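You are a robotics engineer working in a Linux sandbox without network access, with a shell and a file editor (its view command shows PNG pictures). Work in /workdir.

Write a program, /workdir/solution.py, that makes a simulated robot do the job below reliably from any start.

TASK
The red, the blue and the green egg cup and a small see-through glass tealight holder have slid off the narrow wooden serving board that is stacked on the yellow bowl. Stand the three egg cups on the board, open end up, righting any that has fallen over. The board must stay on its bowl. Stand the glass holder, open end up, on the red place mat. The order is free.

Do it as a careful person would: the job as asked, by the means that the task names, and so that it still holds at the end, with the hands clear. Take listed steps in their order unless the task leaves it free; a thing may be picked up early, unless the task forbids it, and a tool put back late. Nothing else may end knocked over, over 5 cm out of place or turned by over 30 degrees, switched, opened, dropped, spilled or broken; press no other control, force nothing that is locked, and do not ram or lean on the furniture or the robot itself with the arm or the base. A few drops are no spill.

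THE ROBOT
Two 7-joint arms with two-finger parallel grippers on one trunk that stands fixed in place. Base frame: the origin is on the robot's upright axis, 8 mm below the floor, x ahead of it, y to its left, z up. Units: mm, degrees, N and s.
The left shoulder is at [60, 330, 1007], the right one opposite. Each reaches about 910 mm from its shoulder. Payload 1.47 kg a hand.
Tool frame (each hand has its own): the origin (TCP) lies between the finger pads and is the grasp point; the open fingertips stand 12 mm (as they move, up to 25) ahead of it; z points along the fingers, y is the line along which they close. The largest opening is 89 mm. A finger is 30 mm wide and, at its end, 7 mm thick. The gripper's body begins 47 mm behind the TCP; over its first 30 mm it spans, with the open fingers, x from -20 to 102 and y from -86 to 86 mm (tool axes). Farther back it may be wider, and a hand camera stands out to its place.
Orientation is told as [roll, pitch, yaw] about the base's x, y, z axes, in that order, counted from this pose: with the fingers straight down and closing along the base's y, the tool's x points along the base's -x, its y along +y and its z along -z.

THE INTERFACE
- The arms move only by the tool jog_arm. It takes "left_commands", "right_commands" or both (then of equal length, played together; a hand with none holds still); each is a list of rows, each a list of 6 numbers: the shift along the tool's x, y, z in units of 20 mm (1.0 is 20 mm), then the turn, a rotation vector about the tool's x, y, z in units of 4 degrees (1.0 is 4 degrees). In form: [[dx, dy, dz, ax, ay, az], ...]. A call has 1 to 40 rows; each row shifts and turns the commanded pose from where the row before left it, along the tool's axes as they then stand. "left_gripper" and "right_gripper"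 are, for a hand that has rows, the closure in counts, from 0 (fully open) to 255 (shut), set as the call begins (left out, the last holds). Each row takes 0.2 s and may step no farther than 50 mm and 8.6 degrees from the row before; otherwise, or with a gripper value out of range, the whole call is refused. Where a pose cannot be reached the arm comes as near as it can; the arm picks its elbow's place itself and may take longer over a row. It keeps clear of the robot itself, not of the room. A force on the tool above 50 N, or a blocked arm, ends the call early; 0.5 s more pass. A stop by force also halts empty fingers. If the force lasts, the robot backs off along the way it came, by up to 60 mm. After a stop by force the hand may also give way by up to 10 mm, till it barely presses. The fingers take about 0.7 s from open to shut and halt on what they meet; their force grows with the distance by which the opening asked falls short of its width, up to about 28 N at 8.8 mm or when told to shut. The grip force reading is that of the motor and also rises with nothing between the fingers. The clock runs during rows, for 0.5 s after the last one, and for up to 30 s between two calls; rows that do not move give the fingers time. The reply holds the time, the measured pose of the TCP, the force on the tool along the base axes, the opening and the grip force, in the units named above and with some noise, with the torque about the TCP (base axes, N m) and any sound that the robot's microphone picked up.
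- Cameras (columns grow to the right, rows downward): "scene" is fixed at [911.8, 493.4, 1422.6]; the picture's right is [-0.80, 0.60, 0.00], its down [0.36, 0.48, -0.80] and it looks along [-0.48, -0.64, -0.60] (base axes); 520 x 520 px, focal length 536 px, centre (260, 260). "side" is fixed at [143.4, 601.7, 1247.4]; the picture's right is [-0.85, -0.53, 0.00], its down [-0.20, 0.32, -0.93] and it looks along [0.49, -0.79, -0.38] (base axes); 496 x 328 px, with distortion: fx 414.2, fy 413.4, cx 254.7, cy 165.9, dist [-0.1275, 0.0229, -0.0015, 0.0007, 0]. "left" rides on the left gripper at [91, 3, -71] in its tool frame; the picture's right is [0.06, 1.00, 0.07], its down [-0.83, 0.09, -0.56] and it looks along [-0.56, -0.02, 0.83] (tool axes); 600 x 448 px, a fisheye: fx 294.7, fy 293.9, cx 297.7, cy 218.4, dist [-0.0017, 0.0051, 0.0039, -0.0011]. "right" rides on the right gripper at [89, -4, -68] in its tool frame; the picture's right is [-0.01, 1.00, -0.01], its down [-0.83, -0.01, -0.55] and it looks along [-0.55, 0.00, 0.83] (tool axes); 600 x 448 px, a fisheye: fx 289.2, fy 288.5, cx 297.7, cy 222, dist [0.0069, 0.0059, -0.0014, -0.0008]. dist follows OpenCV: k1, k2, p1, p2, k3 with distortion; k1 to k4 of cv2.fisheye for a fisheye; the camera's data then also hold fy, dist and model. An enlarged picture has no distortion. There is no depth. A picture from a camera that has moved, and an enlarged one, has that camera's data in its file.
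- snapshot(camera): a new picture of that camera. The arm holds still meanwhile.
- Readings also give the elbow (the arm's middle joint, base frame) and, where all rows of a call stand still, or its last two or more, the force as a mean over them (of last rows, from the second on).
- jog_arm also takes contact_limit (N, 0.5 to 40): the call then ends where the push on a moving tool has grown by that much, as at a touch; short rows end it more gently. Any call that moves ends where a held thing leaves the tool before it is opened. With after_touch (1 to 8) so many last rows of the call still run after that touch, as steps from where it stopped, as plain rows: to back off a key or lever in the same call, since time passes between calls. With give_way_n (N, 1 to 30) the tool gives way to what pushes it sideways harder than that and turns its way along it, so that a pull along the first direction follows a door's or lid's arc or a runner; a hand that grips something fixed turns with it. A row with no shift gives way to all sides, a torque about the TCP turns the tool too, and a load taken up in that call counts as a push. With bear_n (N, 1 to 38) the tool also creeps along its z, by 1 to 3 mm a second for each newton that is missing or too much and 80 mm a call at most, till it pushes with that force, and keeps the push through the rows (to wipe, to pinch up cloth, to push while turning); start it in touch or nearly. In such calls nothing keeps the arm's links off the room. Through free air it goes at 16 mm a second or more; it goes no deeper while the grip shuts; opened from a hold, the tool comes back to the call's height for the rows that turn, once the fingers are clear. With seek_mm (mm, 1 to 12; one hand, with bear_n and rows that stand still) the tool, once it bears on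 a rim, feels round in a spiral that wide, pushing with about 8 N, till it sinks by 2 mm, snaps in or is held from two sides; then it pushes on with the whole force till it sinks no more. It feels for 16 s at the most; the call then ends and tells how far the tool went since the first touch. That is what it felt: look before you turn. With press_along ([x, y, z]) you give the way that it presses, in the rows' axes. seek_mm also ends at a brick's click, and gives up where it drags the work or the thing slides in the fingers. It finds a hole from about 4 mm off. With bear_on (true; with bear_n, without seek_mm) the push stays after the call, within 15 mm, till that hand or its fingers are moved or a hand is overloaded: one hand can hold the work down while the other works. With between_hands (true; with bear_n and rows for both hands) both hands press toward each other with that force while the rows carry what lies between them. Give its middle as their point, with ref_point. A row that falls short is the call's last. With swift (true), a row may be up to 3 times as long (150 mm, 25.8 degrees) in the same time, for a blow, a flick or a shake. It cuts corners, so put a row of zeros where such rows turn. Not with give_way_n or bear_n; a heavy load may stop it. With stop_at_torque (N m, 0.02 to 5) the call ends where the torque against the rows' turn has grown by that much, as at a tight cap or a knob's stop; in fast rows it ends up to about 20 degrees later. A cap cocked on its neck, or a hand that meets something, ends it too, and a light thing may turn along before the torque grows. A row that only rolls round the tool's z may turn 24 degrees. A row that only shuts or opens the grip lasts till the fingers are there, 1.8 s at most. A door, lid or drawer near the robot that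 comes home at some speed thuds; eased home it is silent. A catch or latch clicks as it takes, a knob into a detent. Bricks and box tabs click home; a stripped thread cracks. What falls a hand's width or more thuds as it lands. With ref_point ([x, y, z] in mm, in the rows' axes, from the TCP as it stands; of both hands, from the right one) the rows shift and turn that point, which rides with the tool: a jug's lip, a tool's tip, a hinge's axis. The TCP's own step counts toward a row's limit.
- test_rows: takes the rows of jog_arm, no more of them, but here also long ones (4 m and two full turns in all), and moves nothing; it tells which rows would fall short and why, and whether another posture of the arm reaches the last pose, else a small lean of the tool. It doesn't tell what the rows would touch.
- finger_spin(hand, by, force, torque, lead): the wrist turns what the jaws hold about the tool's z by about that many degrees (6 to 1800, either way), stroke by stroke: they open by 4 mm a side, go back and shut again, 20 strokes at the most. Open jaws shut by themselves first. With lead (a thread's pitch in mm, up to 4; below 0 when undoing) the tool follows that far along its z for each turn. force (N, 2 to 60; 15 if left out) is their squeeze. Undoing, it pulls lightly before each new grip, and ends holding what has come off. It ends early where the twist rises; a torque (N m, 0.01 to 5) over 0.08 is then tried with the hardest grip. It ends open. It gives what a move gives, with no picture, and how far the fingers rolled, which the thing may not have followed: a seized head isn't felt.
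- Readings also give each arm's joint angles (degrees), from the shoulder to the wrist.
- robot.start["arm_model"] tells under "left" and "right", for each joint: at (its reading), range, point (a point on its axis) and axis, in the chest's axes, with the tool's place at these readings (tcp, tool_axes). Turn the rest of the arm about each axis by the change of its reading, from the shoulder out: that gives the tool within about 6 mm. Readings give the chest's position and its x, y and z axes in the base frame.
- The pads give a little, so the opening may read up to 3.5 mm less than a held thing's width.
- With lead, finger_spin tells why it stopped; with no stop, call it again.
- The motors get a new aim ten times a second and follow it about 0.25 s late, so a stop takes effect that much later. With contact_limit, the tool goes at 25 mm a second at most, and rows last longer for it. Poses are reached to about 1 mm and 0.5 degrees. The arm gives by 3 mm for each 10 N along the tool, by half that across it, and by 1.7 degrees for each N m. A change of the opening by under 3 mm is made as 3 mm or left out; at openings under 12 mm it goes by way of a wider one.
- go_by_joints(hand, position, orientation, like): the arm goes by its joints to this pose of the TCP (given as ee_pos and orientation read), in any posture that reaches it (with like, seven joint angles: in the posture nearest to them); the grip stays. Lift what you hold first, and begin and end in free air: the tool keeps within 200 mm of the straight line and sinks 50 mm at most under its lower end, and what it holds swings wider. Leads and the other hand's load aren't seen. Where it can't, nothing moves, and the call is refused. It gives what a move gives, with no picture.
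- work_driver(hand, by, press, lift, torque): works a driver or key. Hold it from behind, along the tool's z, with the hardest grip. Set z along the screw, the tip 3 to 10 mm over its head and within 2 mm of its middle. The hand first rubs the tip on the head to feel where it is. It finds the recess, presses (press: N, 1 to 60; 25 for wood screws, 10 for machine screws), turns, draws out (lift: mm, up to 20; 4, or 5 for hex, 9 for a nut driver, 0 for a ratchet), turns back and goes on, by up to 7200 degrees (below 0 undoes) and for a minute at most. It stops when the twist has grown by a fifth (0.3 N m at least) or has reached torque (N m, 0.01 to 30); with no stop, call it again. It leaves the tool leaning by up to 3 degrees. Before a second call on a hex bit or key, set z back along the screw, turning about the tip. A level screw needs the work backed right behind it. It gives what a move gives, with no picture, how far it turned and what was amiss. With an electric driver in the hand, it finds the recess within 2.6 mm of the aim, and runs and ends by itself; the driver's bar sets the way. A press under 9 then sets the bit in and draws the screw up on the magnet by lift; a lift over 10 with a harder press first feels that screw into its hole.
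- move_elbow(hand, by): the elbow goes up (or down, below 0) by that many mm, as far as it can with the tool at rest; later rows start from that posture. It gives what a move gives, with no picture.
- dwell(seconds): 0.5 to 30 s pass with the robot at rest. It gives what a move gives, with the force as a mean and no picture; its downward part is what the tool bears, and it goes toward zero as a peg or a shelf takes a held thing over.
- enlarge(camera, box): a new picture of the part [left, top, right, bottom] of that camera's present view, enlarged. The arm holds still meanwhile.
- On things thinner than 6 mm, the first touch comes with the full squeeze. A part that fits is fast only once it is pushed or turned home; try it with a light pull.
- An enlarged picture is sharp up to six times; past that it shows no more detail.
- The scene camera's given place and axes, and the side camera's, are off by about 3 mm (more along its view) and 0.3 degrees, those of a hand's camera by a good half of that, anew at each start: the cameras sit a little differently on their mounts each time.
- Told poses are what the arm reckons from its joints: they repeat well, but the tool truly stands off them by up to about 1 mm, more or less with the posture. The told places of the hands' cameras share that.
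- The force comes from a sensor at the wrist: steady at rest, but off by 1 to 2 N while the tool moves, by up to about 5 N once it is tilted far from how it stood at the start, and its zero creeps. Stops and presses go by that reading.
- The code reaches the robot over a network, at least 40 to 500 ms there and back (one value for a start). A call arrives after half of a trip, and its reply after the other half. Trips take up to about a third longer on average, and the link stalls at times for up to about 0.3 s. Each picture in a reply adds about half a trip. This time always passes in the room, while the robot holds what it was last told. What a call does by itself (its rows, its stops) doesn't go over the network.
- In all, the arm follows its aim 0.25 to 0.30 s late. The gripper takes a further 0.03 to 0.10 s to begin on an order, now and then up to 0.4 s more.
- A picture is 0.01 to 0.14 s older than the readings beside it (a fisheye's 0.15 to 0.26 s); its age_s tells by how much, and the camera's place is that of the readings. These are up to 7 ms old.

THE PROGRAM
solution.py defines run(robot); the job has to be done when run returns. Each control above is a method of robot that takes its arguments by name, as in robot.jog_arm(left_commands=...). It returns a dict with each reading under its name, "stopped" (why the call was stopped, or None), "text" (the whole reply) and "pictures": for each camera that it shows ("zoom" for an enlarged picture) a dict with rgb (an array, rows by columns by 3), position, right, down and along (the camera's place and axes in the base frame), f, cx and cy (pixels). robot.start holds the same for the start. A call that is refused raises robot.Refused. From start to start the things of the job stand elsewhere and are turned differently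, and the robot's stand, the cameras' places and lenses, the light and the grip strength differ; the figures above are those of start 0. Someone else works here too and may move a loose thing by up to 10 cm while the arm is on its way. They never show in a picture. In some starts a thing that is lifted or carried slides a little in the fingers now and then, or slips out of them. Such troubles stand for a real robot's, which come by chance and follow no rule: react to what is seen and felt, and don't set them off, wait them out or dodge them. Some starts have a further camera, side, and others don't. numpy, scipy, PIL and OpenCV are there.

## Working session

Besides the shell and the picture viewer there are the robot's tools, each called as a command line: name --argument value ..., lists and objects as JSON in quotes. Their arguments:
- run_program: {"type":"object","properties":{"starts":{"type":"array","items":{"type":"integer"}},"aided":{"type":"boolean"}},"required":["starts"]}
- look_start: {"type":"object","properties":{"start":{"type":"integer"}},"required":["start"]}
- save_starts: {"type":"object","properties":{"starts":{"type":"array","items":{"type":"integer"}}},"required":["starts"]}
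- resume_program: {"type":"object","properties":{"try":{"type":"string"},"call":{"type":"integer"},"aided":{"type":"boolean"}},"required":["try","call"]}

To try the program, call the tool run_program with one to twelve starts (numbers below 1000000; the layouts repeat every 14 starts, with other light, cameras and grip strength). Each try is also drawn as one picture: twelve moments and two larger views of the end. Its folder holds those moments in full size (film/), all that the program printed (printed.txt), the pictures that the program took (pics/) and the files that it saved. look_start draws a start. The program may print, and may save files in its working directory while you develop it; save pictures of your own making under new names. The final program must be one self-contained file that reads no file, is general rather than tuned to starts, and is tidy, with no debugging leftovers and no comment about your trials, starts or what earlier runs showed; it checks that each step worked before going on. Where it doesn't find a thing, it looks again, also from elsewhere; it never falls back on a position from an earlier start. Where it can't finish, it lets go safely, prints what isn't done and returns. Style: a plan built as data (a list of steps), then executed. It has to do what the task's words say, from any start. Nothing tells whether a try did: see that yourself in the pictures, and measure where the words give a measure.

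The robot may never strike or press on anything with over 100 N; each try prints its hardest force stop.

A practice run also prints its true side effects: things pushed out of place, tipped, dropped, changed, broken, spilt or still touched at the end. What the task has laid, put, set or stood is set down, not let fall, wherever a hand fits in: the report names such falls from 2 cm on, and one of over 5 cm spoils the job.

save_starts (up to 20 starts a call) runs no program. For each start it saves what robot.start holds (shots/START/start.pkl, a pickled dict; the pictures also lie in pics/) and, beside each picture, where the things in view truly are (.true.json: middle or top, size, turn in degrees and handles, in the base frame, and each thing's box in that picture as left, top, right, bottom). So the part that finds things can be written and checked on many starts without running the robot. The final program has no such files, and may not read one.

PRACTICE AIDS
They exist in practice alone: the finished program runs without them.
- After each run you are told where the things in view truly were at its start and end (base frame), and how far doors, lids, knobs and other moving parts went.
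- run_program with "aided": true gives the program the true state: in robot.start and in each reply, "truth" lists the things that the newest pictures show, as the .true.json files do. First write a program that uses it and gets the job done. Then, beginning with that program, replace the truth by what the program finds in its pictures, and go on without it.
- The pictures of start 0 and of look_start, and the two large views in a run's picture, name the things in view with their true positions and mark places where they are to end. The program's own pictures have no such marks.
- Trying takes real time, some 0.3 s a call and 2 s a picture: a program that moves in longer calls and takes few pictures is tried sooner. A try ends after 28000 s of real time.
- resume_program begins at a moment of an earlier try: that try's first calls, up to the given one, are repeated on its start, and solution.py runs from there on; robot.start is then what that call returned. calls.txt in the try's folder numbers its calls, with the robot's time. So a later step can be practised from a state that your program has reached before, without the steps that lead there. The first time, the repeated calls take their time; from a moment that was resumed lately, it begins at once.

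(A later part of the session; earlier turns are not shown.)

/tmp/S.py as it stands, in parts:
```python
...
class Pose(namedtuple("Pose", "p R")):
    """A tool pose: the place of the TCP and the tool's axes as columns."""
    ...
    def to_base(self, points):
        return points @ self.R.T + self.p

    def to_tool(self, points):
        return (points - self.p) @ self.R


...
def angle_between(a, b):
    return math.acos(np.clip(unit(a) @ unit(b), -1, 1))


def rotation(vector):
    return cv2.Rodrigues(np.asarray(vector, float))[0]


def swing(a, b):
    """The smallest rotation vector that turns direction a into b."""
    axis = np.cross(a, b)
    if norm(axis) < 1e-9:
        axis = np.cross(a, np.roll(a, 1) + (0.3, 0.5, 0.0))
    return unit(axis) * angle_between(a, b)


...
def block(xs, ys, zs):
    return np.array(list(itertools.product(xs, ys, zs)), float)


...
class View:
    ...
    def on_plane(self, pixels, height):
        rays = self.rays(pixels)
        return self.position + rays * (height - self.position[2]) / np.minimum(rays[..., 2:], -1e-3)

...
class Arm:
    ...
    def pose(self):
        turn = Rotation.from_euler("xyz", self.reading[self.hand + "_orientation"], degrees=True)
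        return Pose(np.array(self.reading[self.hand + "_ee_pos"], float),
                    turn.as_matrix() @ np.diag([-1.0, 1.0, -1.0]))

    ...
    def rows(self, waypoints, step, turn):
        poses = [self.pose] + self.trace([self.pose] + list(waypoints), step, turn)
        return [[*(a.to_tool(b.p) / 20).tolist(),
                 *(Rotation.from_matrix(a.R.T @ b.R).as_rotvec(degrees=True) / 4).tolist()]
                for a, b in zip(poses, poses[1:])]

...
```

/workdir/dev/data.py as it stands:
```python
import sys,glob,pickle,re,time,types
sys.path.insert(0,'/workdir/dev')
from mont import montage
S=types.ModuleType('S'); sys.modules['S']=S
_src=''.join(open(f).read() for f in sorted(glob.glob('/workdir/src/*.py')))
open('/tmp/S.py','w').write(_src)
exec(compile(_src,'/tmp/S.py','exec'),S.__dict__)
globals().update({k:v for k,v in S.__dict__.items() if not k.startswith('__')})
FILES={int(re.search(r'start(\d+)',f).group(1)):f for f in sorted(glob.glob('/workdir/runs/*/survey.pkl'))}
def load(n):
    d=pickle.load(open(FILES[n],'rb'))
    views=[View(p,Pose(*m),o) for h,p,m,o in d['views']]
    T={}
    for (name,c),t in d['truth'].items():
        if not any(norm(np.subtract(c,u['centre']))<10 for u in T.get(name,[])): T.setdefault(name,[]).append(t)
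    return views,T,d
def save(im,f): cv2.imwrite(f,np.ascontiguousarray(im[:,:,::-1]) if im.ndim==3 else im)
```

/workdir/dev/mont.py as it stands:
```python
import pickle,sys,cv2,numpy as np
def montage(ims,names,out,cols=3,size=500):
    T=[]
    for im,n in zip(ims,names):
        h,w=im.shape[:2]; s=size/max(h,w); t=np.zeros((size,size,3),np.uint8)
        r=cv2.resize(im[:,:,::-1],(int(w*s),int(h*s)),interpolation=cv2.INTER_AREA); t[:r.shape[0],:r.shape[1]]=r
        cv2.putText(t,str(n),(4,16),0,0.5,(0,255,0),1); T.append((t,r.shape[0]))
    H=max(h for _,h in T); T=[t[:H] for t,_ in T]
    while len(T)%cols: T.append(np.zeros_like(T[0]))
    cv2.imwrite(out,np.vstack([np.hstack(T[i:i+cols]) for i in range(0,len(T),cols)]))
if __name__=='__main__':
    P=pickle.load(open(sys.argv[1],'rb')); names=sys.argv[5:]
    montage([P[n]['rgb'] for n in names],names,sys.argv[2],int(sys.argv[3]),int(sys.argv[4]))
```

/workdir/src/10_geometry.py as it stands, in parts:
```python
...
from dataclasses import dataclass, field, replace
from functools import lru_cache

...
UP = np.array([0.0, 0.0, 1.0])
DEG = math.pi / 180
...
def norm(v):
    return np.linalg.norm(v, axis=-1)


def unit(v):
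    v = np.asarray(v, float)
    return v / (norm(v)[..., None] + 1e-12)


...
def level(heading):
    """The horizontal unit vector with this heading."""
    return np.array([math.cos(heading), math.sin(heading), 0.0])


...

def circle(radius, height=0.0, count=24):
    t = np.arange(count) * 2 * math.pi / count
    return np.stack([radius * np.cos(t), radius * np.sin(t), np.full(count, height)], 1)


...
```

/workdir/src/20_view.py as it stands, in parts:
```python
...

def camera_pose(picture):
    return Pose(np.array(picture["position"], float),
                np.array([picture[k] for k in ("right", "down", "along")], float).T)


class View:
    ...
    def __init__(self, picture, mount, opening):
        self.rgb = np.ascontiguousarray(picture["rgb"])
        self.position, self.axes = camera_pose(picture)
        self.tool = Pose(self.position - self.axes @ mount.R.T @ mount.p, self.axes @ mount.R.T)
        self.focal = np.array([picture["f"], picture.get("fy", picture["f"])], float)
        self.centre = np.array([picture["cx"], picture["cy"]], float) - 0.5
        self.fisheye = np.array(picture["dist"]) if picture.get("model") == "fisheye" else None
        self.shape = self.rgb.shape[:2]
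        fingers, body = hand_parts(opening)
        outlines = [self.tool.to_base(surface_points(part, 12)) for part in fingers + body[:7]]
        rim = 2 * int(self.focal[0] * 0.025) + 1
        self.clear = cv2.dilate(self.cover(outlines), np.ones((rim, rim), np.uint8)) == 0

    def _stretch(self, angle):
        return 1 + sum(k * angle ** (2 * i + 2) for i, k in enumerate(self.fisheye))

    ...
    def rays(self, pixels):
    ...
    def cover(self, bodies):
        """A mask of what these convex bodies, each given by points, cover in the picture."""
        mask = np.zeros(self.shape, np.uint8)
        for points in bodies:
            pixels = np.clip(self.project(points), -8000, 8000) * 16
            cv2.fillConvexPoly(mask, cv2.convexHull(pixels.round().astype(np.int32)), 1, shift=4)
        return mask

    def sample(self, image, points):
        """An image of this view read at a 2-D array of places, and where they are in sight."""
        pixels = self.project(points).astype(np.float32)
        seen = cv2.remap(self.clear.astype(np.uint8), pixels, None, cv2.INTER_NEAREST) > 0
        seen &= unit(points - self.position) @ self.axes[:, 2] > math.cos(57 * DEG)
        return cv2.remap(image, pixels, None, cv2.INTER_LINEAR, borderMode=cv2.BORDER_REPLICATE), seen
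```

View /workdir/view/a.png

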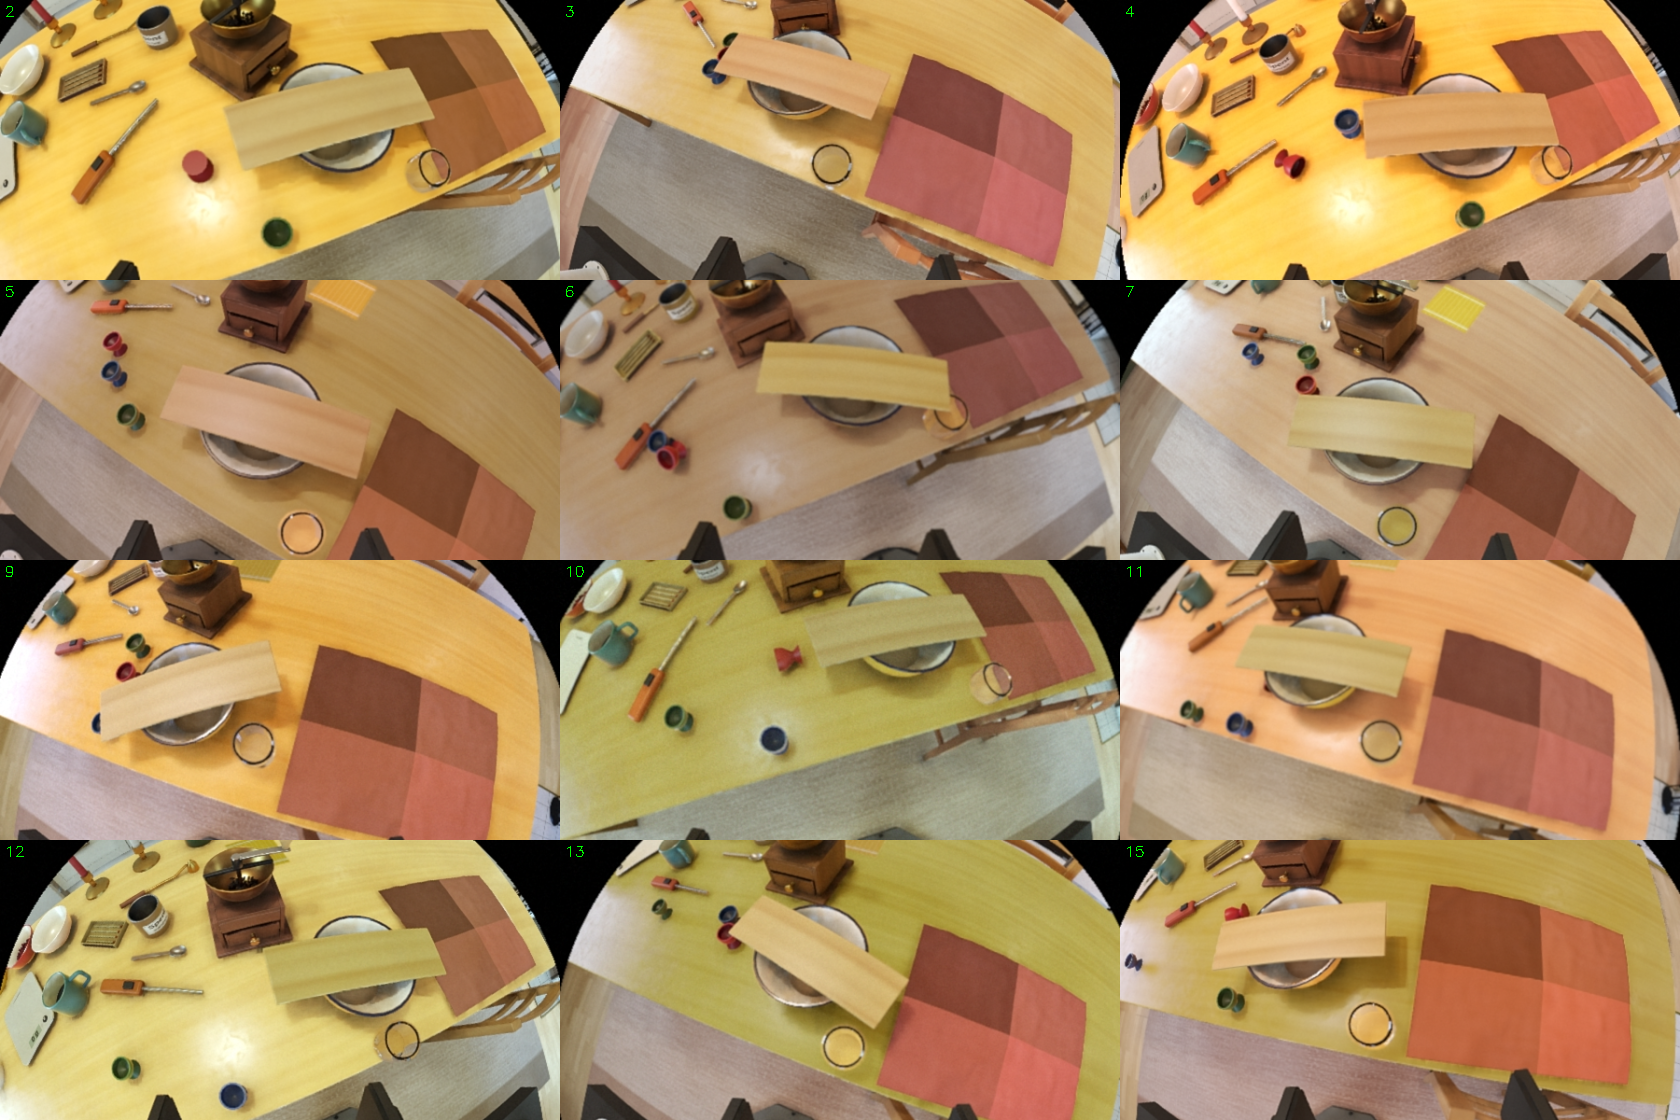

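View /workdir/view/b.png

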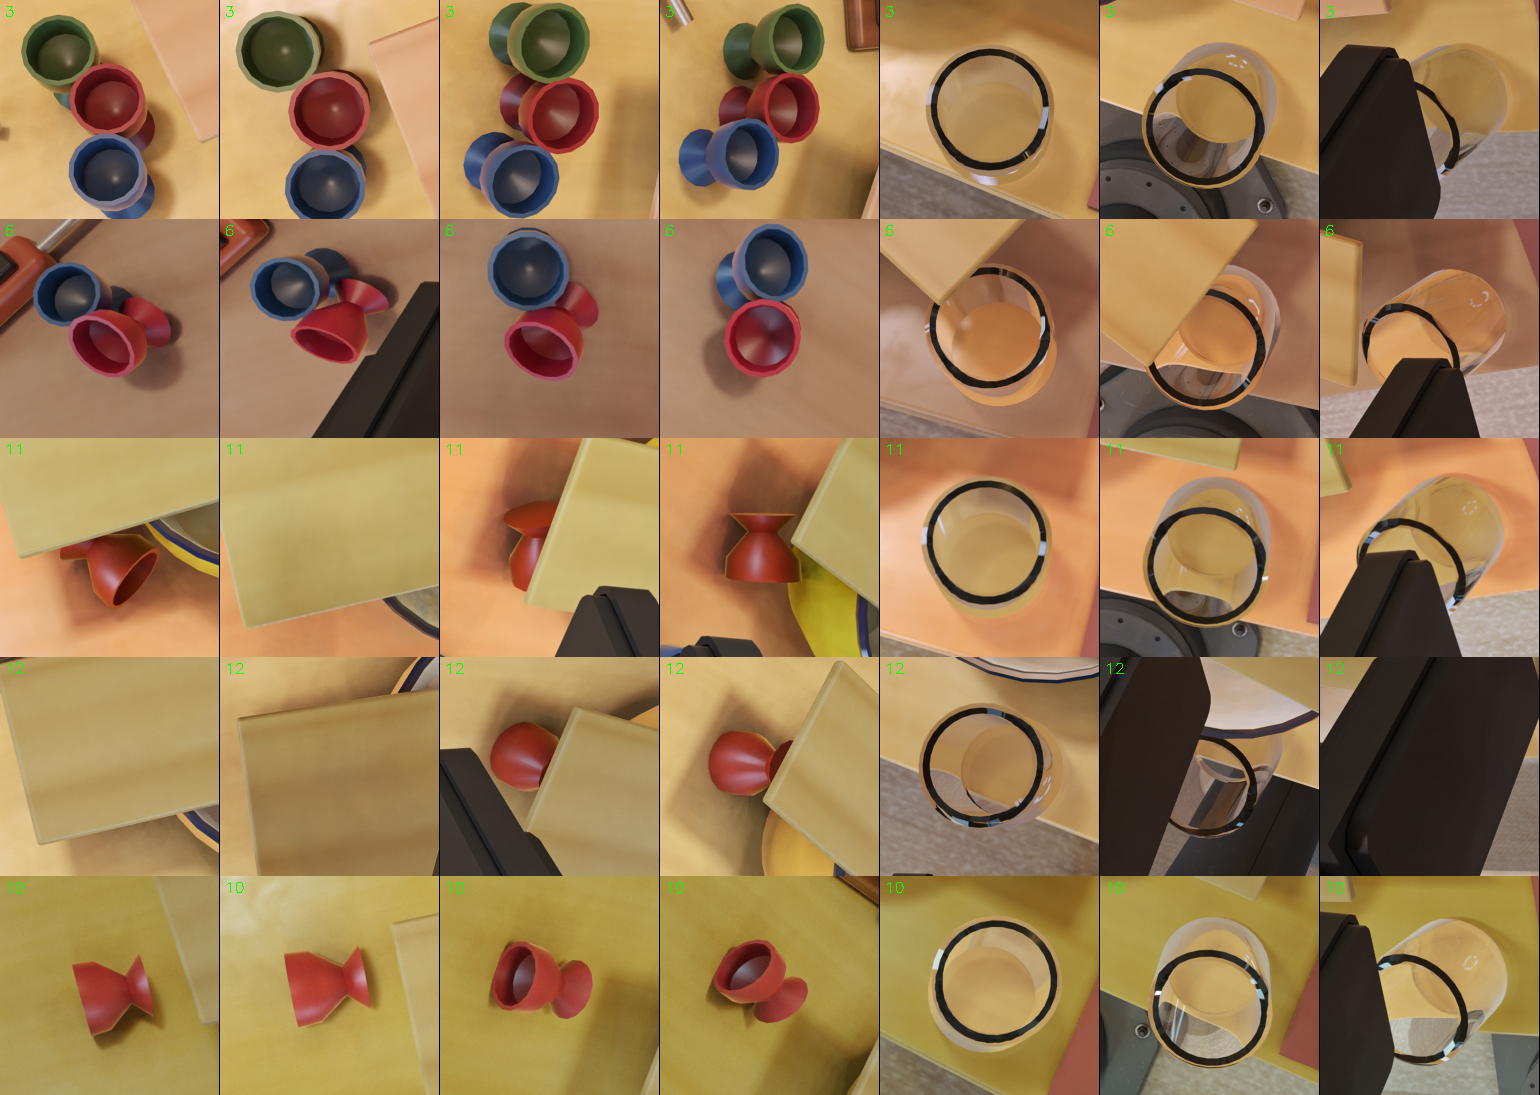

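```bash
cd /workdir && python3 - <<'E'
s=open('src/20_view.py').read()
s=s.replace('''    def _stretch(self''','''    @cached_property
    def logs(self):
        return np.log(cv2.GaussianBlur(self.rgb.astype(np.float32), (0, 0), 0.7) + 8)

    @cached_property
    def dark_lines(self):
        """How much darker than its two sides each pixel of a thin line is."""
        size = 2 * int(self.focal[0] * 0.012) + 1
        disc = cv2.getStructuringElement(cv2.MORPH_ELLIPSE, (size, size))
        depth = cv2.morphologyEx(self.logs[..., :2].mean(2), cv2.MORPH_BLACKHAT, disc)
        return cv2.GaussianBlur(np.tanh(depth / 0.6), (0, 0), size / 12)

    def _stretch(self''')
s=s.replace('''        self.clear = cv2.dilate(self.cover(outlines), np.ones((rim, rim), np.uint8)) == 0
''','''        self.clear = 1 - cv2.dilate(self.cover(outlines), np.ones((rim, rim), np.uint8))
        self.clear[self.rays(self.pixels) @ self.axes[:, 2] < math.cos(LENS_HALF_ANGLE)] = 0

    @property
    def pixels(self):
        return np.dstack(np.meshgrid(np.arange(self.shape[1]), np.arange(self.shape[0])))
''')
s=s.replace('''        seen = cv2.remap(self.clear.astype(np.uint8), pixels, None, cv2.INTER_NEAREST) > 0
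        seen &= unit(points - self.position) @ self.axes[:, 2] > math.cos(57 * DEG)
''','''        seen = cv2.remap(self.clear, pixels, None, cv2.INTER_NEAREST) > 0
''')
s=s.replace('def camera_pose','LENS_HALF_ANGLE = 58 * DEG\n\n\ndef camera_pose')
open('src/20_view.py','w').write(s)
s=open('src/10_geometry.py').read()
s=s.replace('import lru_cache','import cached_property, lru_cache')
s=s.replace('''def circle(''','''def plane_grid(origin, first, second, rows, columns):
    """A 2-D array of places: origin + row * first + column * second."""
    return origin + rows[:, None, None] * first + columns[None, :, None] * second


def ramp(value, low, high):
    return np.clip((value - low) / (high - low), 0, 1)


def maximise(score, start, steps, effort=400):
    """Climb from start; returns the best parameters and their score."""
    start, steps = np.asarray(start, float), np.asarray(steps, float)
    simplex = np.vstack([np.zeros(len(start)), np.eye(len(start))])
    best = optimize.minimize(lambda u: -score(start + u * steps), simplex[0], method="Nelder-Mead",
                             options={"initial_simplex": simplex, "xatol": 0.02, "fatol": 1e-4, "maxfev": effort})
    return start + best.x * steps, -best.fun


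def circle(''')
open('src/10_geometry.py','w').write(s)
E
cat > src/40_find.py <<'E'
# ---------------------------------------------------------------- finding things

def mean_over(views, images, points, least=2.0):
    """The mean of the views' images at these places; places seen by few views count for less."""
    total, count = 0.0, 0.0
    for view, image in zip(views, images):
        values, seen = view.sample(image, points)
        total, count = total + values * seen, count + seen
    return (total / np.maximum(count, least)).astype(np.float32)


def ring_strength(views, centre, radius):
    """How dark a level ring is in the views, all the way round."""
    ring = centre + circle(radius, count=72)[None]
    return float(mean_over(views, [v.dark_lines for v in views], ring, min(2, len(views))).mean())


def find_ring(views, radius, heights, allowed=None):
    """The middle, radius and strength of the clearest dark, level ring of about this radius."""
    cell = 3.0
    span = np.arange(-int(radius / cell) - 6, int(radius / cell) + 7) * cell
    off = np.hypot(*np.meshgrid(span, span)) - radius
    line, band = np.exp(-(off / (2 + radius / 40)) ** 2), np.exp(-(off / 10) ** 2)
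    kernel = (line / line.sum() - band / band.sum()).astype(np.float32)
    best, centre = -1.0, None
    for height in heights:
        grid = work_grid(height, cell)
        dark = mean_over(views, [v.dark_lines for v in views], grid, 3)
        match = cv2.filter2D(dark ** 2, -1, kernel)
        if allowed is not None:
            match *= allowed(grid)
        if match.max() > best:
            best, centre = match.max(), grid[np.unravel_index(match.argmax(), match.shape)]
    fit, strength = maximise(lambda q: ring_strength(views, q[:3], q[3]), [*centre, radius], [2, 2, 3, 2])
    return fit[:3], fit[3], strength


def edge_strength(views, points, normals):
    """The mean contrast across edges through these points (rows of the arrays are edges)."""
    total, count = 0.0, 1e-6
    for view in views:
        inner, seen = view.sample(view.logs, points - 1.5 * normals)
        outer, _ = view.sample(view.logs, points + 1.5 * normals)
        step = norm(cv2.blur(inner - outer, (3, 1)))
        total, count = total + (np.sqrt(step + 0.01) * seen).sum(), count + seen.sum()
    return total / count


def find_board(views, rim):
    """The board over the bowl's rim, from the edges that agree between the views at that height."""
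    cell, half = 1.5, 160
    span = np.arange(-half, half + 1) * cell
    grid = plane_grid(rim + 4 * UP, level(0), level(90 * DEG), span, span)
    tensor, count = 0.0, 0.0
    for view in views:
        image, seen = view.sample(view.logs, grid)
        gx, gy = cv2.Sobel(image, -1, 0, 1) / 4, cv2.Sobel(image, -1, 1, 0) / 4
        t = np.dstack([(gx * gx).sum(2) - (gy * gy).sum(2), 2 * (gx * gy).sum(2)])
        tensor = tensor + t / (norm(t)[..., None] + 0.01) * seen[..., None]
        count = count + seen
    tensor = (tensor / np.maximum(count, 3)[..., None]).astype(np.float32)

    def edges_along(heading):
        along, across = level(heading)[:2], level(heading + 90 * DEG)[:2]
        at = (plane_grid(0, along, across, span, span) / cell + half).astype(np.float32)
        turned = cv2.remap(tensor, at[..., 1], at[..., 0], cv2.INTER_LINEAR)
        return -turned @ level(2 * heading)[:2]

    def best_pair(profile, shortest, longest, off_centre):
        gap, middle = span[None] - span[:, None], (span[None] + span[:, None]) / 2
        root = np.sqrt(np.maximum(profile, 0))
        score = (root[None] + root[:, None]) * (gap > shortest) * (gap < longest) * (abs(middle) < off_centre)
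        return score.max(), middle.flat[score.argmax()], gap.flat[score.argmax()]

    (_, side, width), heading = max((best_pair(edges_along(h)[abs(span) < 130].mean(0), 80, 110, 45), h)
                                    for h in np.arange(0, 180, 1) * DEG)
    ends = -edges_along(heading)[:, abs(span - side) < width / 2 - 4].mean(1)
    _, shift, length = best_pair(ends, 3.0 * width, 3.45 * width, 65)
    centre = rim + shift * level(heading) + side * level(heading + 90 * DEG) + 4 * UP

    def outline_strength(q):
        along, across, t = level(q[3]), level(q[3] + 90 * DEG), np.linspace(-0.46, 0.46, 40)[:, None]
        normals = np.array([across, -across, along, -along])[:, None]
        lines = np.array([t * q[4] * along] * 2 + [t * q[5] * across] * 2)
        return edge_strength(views, q[:3] + lines + normals * q[[5, 5, 4, 4], None, None] / 2, normals)

    q, strength = maximise(outline_strength, [*centre, heading, length, width], [1, 1, 2, 0.01, 2, 2])
    return q, strength


E
cat > src/30_scene.py <<'E'
# ---------------------------------------------------------------- the model of the table

WORK_LOW, WORK_HIGH = np.array([270.0, -810.0]), np.array([1020.0, 810.0])


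def work_grid(height, cell):
    """Places that cover all that the arms can reach, at one height."""
    xs, ys = (np.arange(low, high, cell) for low, high in zip(WORK_LOW, WORK_HIGH))
    return plane_grid(height * UP, level(0), level(90 * DEG), xs, ys)


E
cat > /tmp/t.py <<'E'
import sys; sys.path.insert(0,'dev')
from data import *
np.set_printoptions(precision=1,suppress=True,linewidth=200)
for n in sorted(FILES):
    views,T,d=load(n); views=views[2:]; t=time.time()
    g=T['tealight holder'][0]; b=T['serving board'][0]; tz=g['foot_top_z'][0]
    rim,r,s=find_ring(views,85,np.arange(740,940,8))
    q,sb=find_board(views,rim)
    gc,gr,gs=find_ring(views,31,rim[2]-np.array([15,21,27]),lambda G: norm(G-rim)>100)
    print(n,'rim z %.1f r %.1f s %.2f'%(rim[2]-tz,r,s),'board',q[:3]-b['centre'],'%.1f'%((np.degrees(q[3])-b['yaw']+90)%180-90),q[4:]-b['size'][:2],'%.2f'%sb,'glass',gc-g['centre'],'%.1f %.2f'%(gr,gs),'t %.1f'%(time.time()-t))
E
python3 /tmp/t.py
```

```text
0 rim z 6.4 r 87.7 s 0.19 board [397.2 398.  -71.6] -12.2 [52.  12.7] 0.31 glass [432.4 849.5 -37. ] 31.9 0.27 t 4.7
2 rim z 81.8 r 90.5 s 0.28 board [ 3.3 -1.   2.8] -0.1 [2.8 1. ] 0.47 glass [ 2.6 -1.4 29.8] 30.2 0.41 t 4.8
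3 rim z -2.1 r 83.9 s 0.15 board [232.2 717.5 -81.7] 33.5 [29.9 15.8] 0.32 glass [449.8 571.4 -22.6] 34.9 0.28 t 4.5
4 rim z -3.5 r 83.9 s 0.11 board [311.3 742.2 -89. ] -70.2 [-23.6  -3.3] 0.46 glass [416.1 531.8 -44.6] 27.3 0.23 t 3.5
5 rim z 12.8 r 92.2 s 0.18 board [368.1 352.3 -63.7] -20.0 [52.   9.3] 0.28 glass [335.7 833.3 -24.2] 17.3 0.29 t 4.7
6 rim z 7.2 r 84.5 s 0.12 board [140.2 335.2 -70.3] 32.5 [-20.7   0.2] 0.26 glass [351.6 588.1 -25.2] 32.5 0.23 t 4.0
7 rim z 80.3 r 84.5 s 0.18 board [ 0.6 -2.   2.7] -0.1 [2. 1.] 0.45 glass [-0.3  0.6 29.1] 29.8 0.40 t 4.6
9 rim z 80.6 r 89.8 s 0.28 board [0.2 1.7 1.2] 0.3 [1.5 1.4] 0.54 glass [ 0.6  1.2 27.7] 30.4 0.39 t 4.6
10 rim z -4.1 r 80.1 s 0.14 board [265.3 884.8 -73.1] -33.6 [ 43.3 -81.1] 0.47 glass [451.1 871.9 -61.2] 25.7 0.19 t 4.5
11 rim z 8.5 r 0.0 s 0.67 board [185.3 580.4 -45.8] -3.4 [-65.4  10.6] 0.30 glass [459.5 510.2 -63.6] 21.6 0.21 t 3.5
12 rim z 79.4 r 89.8 s 0.33 board [-1.   0.2 -0.2] 0.2 [0.5 0.8] 0.49 glass [-1.   0.2 24.9] 30.7 0.67 t 3.4
13 rim z -4.1 r 80.4 s 0.15 board [212.4 831.6 -86.2] 46.7 [17.4  9.9] 0.41 glass [469.1 678.1 -32.5] 0.0 0.54 t 3.6
15 rim z -37.7 r 5.8 s 0.36 board [ 409.4  654.2 -117.1] -22.8 [28.7 15.1] 0.25 glass [-43.6 155.9 -88.3] 30.8 0.09 t 3.3
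```

```bash
cd /workdir && python3 - <<'E'
s=open('src/40_find.py').read()
a=s.index('def find_ring'); b=s.index('def edge_strength')
s=s[:a]+'''def edge_field(views, grid):
    """The edges that the views agree on in a level plane, as vectors at twice their normal's heading."""
    total, count = 0.0, 0.0
    for view in views:
        image, seen = view.sample(view.logs, grid)
        gx, gy = cv2.Sobel(image, -1, 0, 1) / 4, cv2.Sobel(image, -1, 1, 0) / 4
        edges = cv2.blur(np.dstack([(gx * gx - gy * gy).sum(2), 2 * (gx * gy).sum(2)]), (3, 3))
        total, count = total + edges * (seen / (norm(edges) + 0.01))[..., None], count + seen
    return (total / np.maximum(count, 4)[..., None]).astype(np.float32)


def find_rings(views, radius, heights, count):
    """The middles of the clearest level rings of about this radius."""
    cell = 3.0
    span = np.arange(-int(radius / cell) - 4, int(radius / cell) + 5) * cell
    x, y = np.meshgrid(span, span, indexing="ij")
    line = np.exp(-((np.hypot(x, y) - radius) / (2 + radius / 25)) ** 2)
    kernels = [line / line.sum() * wave(2 * np.arctan2(y, x)) for wave in (np.cos, np.sin)]
    grids, matches = np.array([work_grid(height, cell) for height in heights]), []
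    for grid in grids:
        edges = edge_field(views, grid)
        edges *= norm(edges)[..., None]
        matches.append(sum(cv2.filter2D(edges[..., i], -1, kernels[i]) for i in (0, 1)))
    return peaks(np.array(matches), grids, count, radius)


def peaks(scores, places, count, apart):
    """The places of the highest scores that lie this far apart on the table."""
    found = []
    for _ in range(count):
        best = np.unravel_index(scores.argmax(), scores.shape)
        if scores[best] <= 0:
            break
        found.append((places[best], scores[best]))
        scores = np.where(norm((places - places[best])[..., :2]) > apart, scores, 0)
    return found


'''+s[b:]
a=s.index('    tensor, count = 0.0, 0.0'); b=s.index('    def edges_along')
s=s[:a]+'    tensor = edge_field(views, grid)\n\n'+s[b:]
open('src/40_find.py','w').write(s)
E
cat > /tmp/t.py <<'E'
import sys; sys.path.insert(0,'dev')
from data import *
np.set_printoptions(precision=1,suppress=True,linewidth=200)
for n in sorted(FILES):
    views,T,d=load(n); views=views[2:]; t=time.time()
    g=T['tealight holder'][0]; b=T['serving board'][0]; tz=g['foot_top_z'][0]
    R=find_rings(views,86,np.arange(760,930,10),3)
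    G=find_rings(views,31,[tz+57],4)
    bc=T['enamel bowl'][0]['centre'][:2]+[tz] if 'enamel bowl' in T else b['centre']
    print(n,'rim',R[0][0]-bc,['%.2f'%s for p,s in R],'glass',G[0][0]-g['centre'],['%.2f/%.2f'%(s,ring_strength(views,p,30.5)) for p,s in G],'t %.1f'%(time.time()-t))
E
python3 /tmp/t.py
```

```text
0 rim [ 0.  5. 82.] ['0.46', '0.25', '0.24'] glass [ 1.  0. 28.] ['0.52/0.39', '0.21/0.12', '0.16/0.08', '0.15/0.10'] t 3.9
2 rim [ 3. -2. 80.] ['0.44', '0.19', '0.17'] glass [ 1.  0. 28.] ['0.50/0.35', '0.31/0.10', '0.16/0.04', '0.14/0.06'] t 5.3
3 rim [ 1. -1. 78.] ['0.41', '0.23', '0.18'] glass [ 3.  0. 28.] ['0.55/0.33', '0.20/0.11', '0.18/0.07', '0.16/0.16'] t 4.4
4 rim [-1.  1. 74.] ['0.40', '0.28', '0.23'] glass [ 1. -2. 28.] ['0.32/0.23', '0.31/0.12', '0.22/0.07', '0.16/0.07'] t 5.2
5 rim [-1.  8. 86.] ['0.44', '0.23', '0.23'] glass [-4.  3. 28.] ['0.42/0.27', '0.25/0.09', '0.23/0.07', '0.17/0.11'] t 5.2
6 rim [ 0.  1. 79.] ['0.42', '0.17', '0.17'] glass [-3.  0. 28.] ['0.36/0.28', '0.14/0.15', '0.14/0.06', '0.13/0.05'] t 5.2
7 rim [-1.  2. 86.] ['0.45', '0.25', '0.22'] glass [-5. -1. 28.] ['0.45/0.22', '0.23/0.10', '0.18/0.06', '0.14/0.09'] t 5.2
9 rim [ 0.  0. 76.] ['0.42', '0.29', '0.24'] glass [ 2. -3. 28.] ['0.49/0.22', '0.31/0.10', '0.23/0.03', '0.17/0.04'] t 5.3
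10 rim [ 3.  3. 81.] ['0.43', '0.22', '0.20'] glass [ 2. -1. 28.] ['0.48/0.30', '0.17/0.06', '0.16/0.13', '0.14/0.14'] t 5.3
11 rim [ 1.  4. 81.] ['0.43', '0.27', '0.21'] glass [ 4.  0. 28.] ['0.47/0.22', '0.23/0.03', '0.13/0.05', '0.13/0.09'] t 5.3
12 rim [-2.  4. 83.] ['0.44', '0.27', '0.23'] glass [ 5.  2. 28.] ['0.43/0.23', '0.34/0.10', '0.21/0.08', '0.16/0.07'] t 5.5
13 rim [ 2.  0. 84.] ['0.44', '0.27', '0.22'] glass [ 0.  2. 28.] ['0.50/0.32', '0.23/0.10', '0.20/0.08', '0.16/0.06'] t 5.2
15 rim [-1.  4. 77.] ['0.46', '0.23', '0.21'] glass [-1.  0. 28.] ['0.58/0.38', '0.34/0.10', '0.16/0.03', '0.14/0.05'] t 5.2
```

```bash
cd /workdir
cat > src/30_scene.py <<'E'
# ---------------------------------------------------------------- the model of the table

WORK_LOW, WORK_HIGH = np.array([270.0, -810.0]), np.array([1020.0, 810.0])
MAP_CELL = 6.0
CUPS = ("red", "blue", "green")
GLASS = "glass"
BOARD_THICKNESS = 5.6
BOWL_HEIGHT = 81.0

# Outlines of the round things, foot first: (radius, height over the middle).
CUP_OUTLINE = np.array([(19.1, -21.1), (8.8, -9.5), (20.9, 7.0), (21.75, 21.1)])
GLASS_OUTLINE = np.array([(30.0, -29.0), (34.0, -23.0), (34.0, 29.0)])
BOWL_OUTLINE = np.array([(52.0, -40.5), (69.0, -22.0), (78.0, 0.0), (83.0, 30.0), (90.0, 35.0), (90.0, 40.5)])


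def work_grid(height, cell=MAP_CELL):
    """Places that cover all that the arms can reach, at one height."""
    xs, ys = (np.arange(low, high, cell) for low, high in zip(WORK_LOW, WORK_HIGH))
    return plane_grid(height * UP, level(0), level(90 * DEG), xs, ys)


def read_map(cells, points, floor=0.0):
    """A map of the work area, flat or solid, read at these points."""
    index = (points - np.append(WORK_LOW, floor))[..., :cells.ndim] / MAP_CELL
    values = ndimage.map_coordinates(cells, index.reshape(-1, cells.ndim).T, order=1, mode="nearest")
    return values.reshape(np.shape(points)[:-1])


@dataclass(frozen=True, eq=False)
class Vessel:
    """A round, open thing; its axis points from its foot to its open end."""
    name: str
    centre: np.ndarray
    axis: np.ndarray
    outline: np.ndarray

    @property
    def radius(self):
        return self.outline[-1, 0]

    @property
    def half_height(self):
        return self.outline[-1, 1]

    @property
    def tilt(self):
        return angle_between(self.axis, UP)

    def rings(self, count=16):
        turned = circle(1.0, count=count) @ rotation(swing(UP, self.axis)).T
        return self.centre + self.outline[:, :1, None] * turned + self.outline[:, 1:, None] * self.axis

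    def resting_on(self, height):
        return replace(self, centre=self.centre + UP * (height - self.rings(32)[..., 2].min()))

    def held_at(self, pose):
        """This thing in the tool's frame."""
        return replace(self, centre=pose.to_tool(self.centre), axis=self.axis @ pose.R)

    def carried_to(self, pose):
        """This thing, given in the tool's frame, in the base frame."""
        return replace(self, centre=pose.to_base(self.centre), axis=pose.R @ self.axis)

    def distance(self, points):
        offset = points - self.centre
        reach = norm(offset)
        distance = reach - norm(self.outline).max()
        near = distance < 25
        if near.any():
            height = offset[near] @ self.axis
            q = np.stack([np.sqrt(np.maximum(reach[near] ** 2 - height ** 2, 0)), height], 1)
            line = np.vstack([self.outline[0] * (0, 1), self.outline, self.outline[-1] * (0, 1)])
            sides, rel = np.diff(line, axis=0), q[:, None] - line[:-1]
            along = np.clip((rel * sides).sum(2) / (sides ** 2).sum(1), 0, 1)
            inside = q[:, 0] < np.interp(height, self.outline[:, 1], self.outline[:, 0], -1, -1)
            distance[near] = norm(rel - along[..., None] * sides).min(1) * np.where(inside, -1, 1)
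        return distance


@dataclass(frozen=True, eq=False)
class Board:
    """The serving board; top is the middle of its upper face."""
    top: np.ndarray
    heading: float
    length: float
    width: float

    @cached_property
    def frame(self):
        return Pose(self.top, rotation(UP * self.heading))

    def margin(self, points):
        """How far inside the board's outline these points lie, seen from above."""
        return (np.array([self.length, self.width]) / 2 - abs(self.frame.to_tool(points)[..., :2])).min(-1)

    def distance(self, points):
        size = np.array([self.length, self.width, BOARD_THICKNESS])
        out = abs(self.frame.to_tool(points) + UP * BOARD_THICKNESS / 2) - size / 2
        return norm(np.maximum(out, 0)) + np.minimum(out.max(-1), 0)


E
cat > src/42_table.py <<'E'
def table_colour(view, bowl, table):
    """The table's commonest colour in this view, as logarithms."""
    grid = work_grid(table, 12.0)
    colours, seen = view.sample(view.logs, grid)
    colours = colours[seen & (grid[..., 0] > bowl[0] - 70)]
    colours = colours[colours[:, 1] >= np.median(colours[:, 1])]
    mode = np.median(colours, 0)
    for _ in range(5):
        mode = np.average(colours, 0, np.exp(-(norm(colours - mode) / 0.2) ** 2))
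    return mode


def bare_table(view, colour):
    """The pixels that show the table's wood, in light shade or glare too."""
    red, green, blue = np.moveaxis(view.logs - colour, 2, 0)
    shade = np.clip(-green, 0, 0.5)
    wood = ((green > -0.5) & (red - green > -0.10) & (red - green < 0.09 + 0.4 * shade)
            & (blue - green > -0.3 - shade) & (blue - green < 0.28))
    return wood | ((green > -0.03) & (blue > green) & (red - green < 0.09))


def largest(mask):
    labels, count = ndimage.label(mask)
    return labels == 1 + np.bincount(labels.ravel(), minlength=2)[1:].argmax() if count else mask


def depth_inside(mask):
    return ndimage.distance_transform_edt(np.pad(mask, 1))[1:-1, 1:-1] * MAP_CELL


def find_mat(views, colours, table):
    """A map of how far inside the red mat each place lies."""
    reddish = []
    for view, colour in zip(views, colours):
        redness = view.logs[..., 0] - view.logs[..., 1]
        reddish.append(np.float32((redness > max(0.27, colour[0] - colour[1] + 0.07))
                                  & (view.logs[..., 1] < colour[1] - 0.08)))
    mask = mean_over(views, reddish, work_grid(table)) > 0.55
    mask = ndimage.binary_opening(ndimage.binary_fill_holes(mask), iterations=5)
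    return depth_inside(largest(mask))


def find_table_height(views, guess, mat):
    """The height at which the views agree best on the mat's edges and pattern."""
    rows, columns = (WORK_LOW[i] + np.arange(cells.min() - 3, cells.max() + 4, 1 / 3) * MAP_CELL
                     for i, cells in enumerate(np.nonzero(mat)))
    heights = guess + np.arange(-12, 13, 2.0)
    agreement = np.array([(norm(edge_field(views, plane_grid(h * UP, level(0), level(90 * DEG), rows, columns))) ** 4).sum()
                          for h in heights])
    return np.average(heights, weights=ramp(agreement, np.median(agreement), agreement.max()) ** 2)


def map_clutter(views, colours, table, mat, board):
    """Maps of the free room on the table and of the distance to whatever else stands about.

    A place in the air is empty if the views see the table, the mat or the floor through it."""
    bare = [bare_table(view, colour) for view, colour in zip(views, colours)]
    free = mean_over(views, [np.float32(b) for b in bare], work_grid(table), 3) > 0.7
    top = np.zeros(free.shape, np.uint8)
    cells = np.argwhere(largest(ndimage.binary_opening(free | (mat > 0), iterations=6)))
    cv2.fillConvexPoly(top, cv2.convexHull(cells[:, ::-1].astype(np.int32)), 1)
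    beyond = ndimage.distance_transform_edt(top == 0) * MAP_CELL
    corners = board.frame.to_base(block((-board.length / 2, board.length / 2), (-board.width / 2, board.width / 2), (0,)))
    air = np.stack([work_grid(table + height) for height in np.arange(0, 270, MAP_CELL)], 2)
    flat = air.reshape(air.shape[0], -1, 3)
    empty, looks = 0, 0
    for view, wood in zip(views, bare):
        ground = view.on_plane(view.pixels, table)
        off_table = (read_map(beyond, ground) > 0) & (ground[..., 0] < board.top[0]) & (view.clear > 0)
        background = wood & ~off_table | (read_map(mat, ground) > 0)
        if off_table.any():
            warmth = view.logs[..., 0] - view.logs[..., 2]
            background |= off_table & (warmth < np.median(warmth[off_table]) + 0.15)
        background = cv2.morphologyEx(np.uint8(background), cv2.MORPH_OPEN, np.ones((5, 5), np.uint8))
        kind, seen = view.sample(np.where(view.cover([corners]), 2, background).astype(np.uint8), flat)
        seen &= (kind < 2) | (flat[..., 2] > board.top[2])
        empty, looks = empty + (seen & (kind > 0)), looks + seen
    solid = ((empty < 2) & (empty < 0.3 * looks)).reshape(air.shape[:3])
    return free, top, solid


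E
cat > /tmp/t.py <<'E'
import sys; sys.path.insert(0,'dev')
from data import *
np.set_printoptions(precision=1,suppress=True,linewidth=200)
ims=[];names=[];cache={}
for n in sorted(FILES):
    views,T,d=load(n); t=time.time()
    g=T['tealight holder'][0]; b=T['serving board'][0]; tz=g['foot_top_z'][0]
    rim=find_rings(views[2:],86,np.arange(760,930,10),1)[0][0]
    q,sb=find_board(views[2:],rim); board=Board(q[:3]+1.5*UP,*q[3:])
    table=board.top[2]-86.5
    cols=[table_colour(v,rim,table) for v in views]
    mat=find_mat(views[2:],cols[2:],table)
    th=find_table_height(views[2:],table,mat)
    free,top,solid=map_clutter(views,cols,table,mat,board)
    G=work_grid(table); mc=G[mat>0.9*mat.max()].mean(0)
    cache[n]=(rim,q,table)
    print(n,'board',board.top-b['centre']-[0,0,2.8],'%.1f'%((np.degrees(q[3])-b['yaw']+90)%180-90),q[4:]-b['size'][:2],'%.2f'%sb,'table %.1f'%(th-tz),'mat',(mc-T['place mat'][0]['centre'])[:2],'%.0f'%mat.max(),'t %.1f'%(time.time()-t))
    H=(solid*np.arange(solid.shape[2])).max(2)*6
    im=cv2.applyColorMap(np.uint8(np.minimum(H,255)),cv2.COLORMAP_TURBO)[:,:,::-1].copy(); im[(H==0)]=(0,0,0); im[(H==0)&(top>0)]=(90,90,90); im[(H==0)&free]=(200,200,200); im[(H==0)&(mat>0)]=(200,150,150)
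    ims.append(cv2.resize(im[::-1,::-1],None,fx=2,fy=2,interpolation=0)); names.append(n)
montage(ims[:12],names,'view/a.png',3,540); pickle.dump(cache,open('/tmp/cache.pkl','wb'))
E
python3 /tmp/t.py
```

```text
0 board [1.3 1.  1.9] -0.0 [-1.3  0.4] 0.47 table 2.2 mat [ -0.  -18.2] 175 t 10.2
2 board [ 3.5 -0.9  1.6] -0.1 [3.1 1.6] 0.47 table 5.6 mat [  7.9 -30.6] 174 t 10.6
3 board [0.6 0.3 1.4] -0.0 [ 1.5 -3.6] 0.47 table 6.0 mat [  4.3 -22.5] 173 t 8.8
4 board [ 0.3  1.2 -3.4] -0.4 [ 2.2 -0.1] 0.48 table 2.1 mat [-0.2 -3. ] 174 t 9.3
5 board [0.7 4.  3. ] 0.3 [-0.7  0.1] 0.44 table 4.7 mat [ -0.4 -25.7] 168 t 9.8
6 board [-1.3  2.   0.7] -0.5 [1.9 1.1] 0.46 table 3.5 mat [ 0.9 -2.3] 173 t 7.7
7 board [ 0.1 -0.5  3.4] 0.0 [-2.6  1.2] 0.45 table 6.7 mat [ -2.8 -28.5] 169 t 7.3
9 board [ 0.2  1.7 -0.1] 0.3 [1.4 1.3] 0.54 table 3.8 mat [-0.1 -6. ] 174 t 7.5
10 board [ 2.2  1.9 -0.9] -0.2 [4.7 1.2] 0.42 table 6.0 mat [  4.5 -15.3] 168 t 7.2
11 board [0.6 2.9 0.8] -0.2 [3.1 1.6] 0.45 table 3.8 mat [  2.8 -13.1] 174 t 8.5
12 board [-0.9  0.3 -1.5] 0.3 [0.6 0.7] 0.49 table 3.3 mat [  0.2 -25.7] 168 t 7.6
13 board [0.4 1.2 0.6] 0.7 [1.9 1. ] 0.59 table 5.7 mat [  5.2 -30.9] 170 t 7.4
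15 board [-0.7  1.8 -1.8] -0.3 [3.8 0.9] 0.52 table 0.7 mat [ 0.5 -3.6] 171 t 7.8
```

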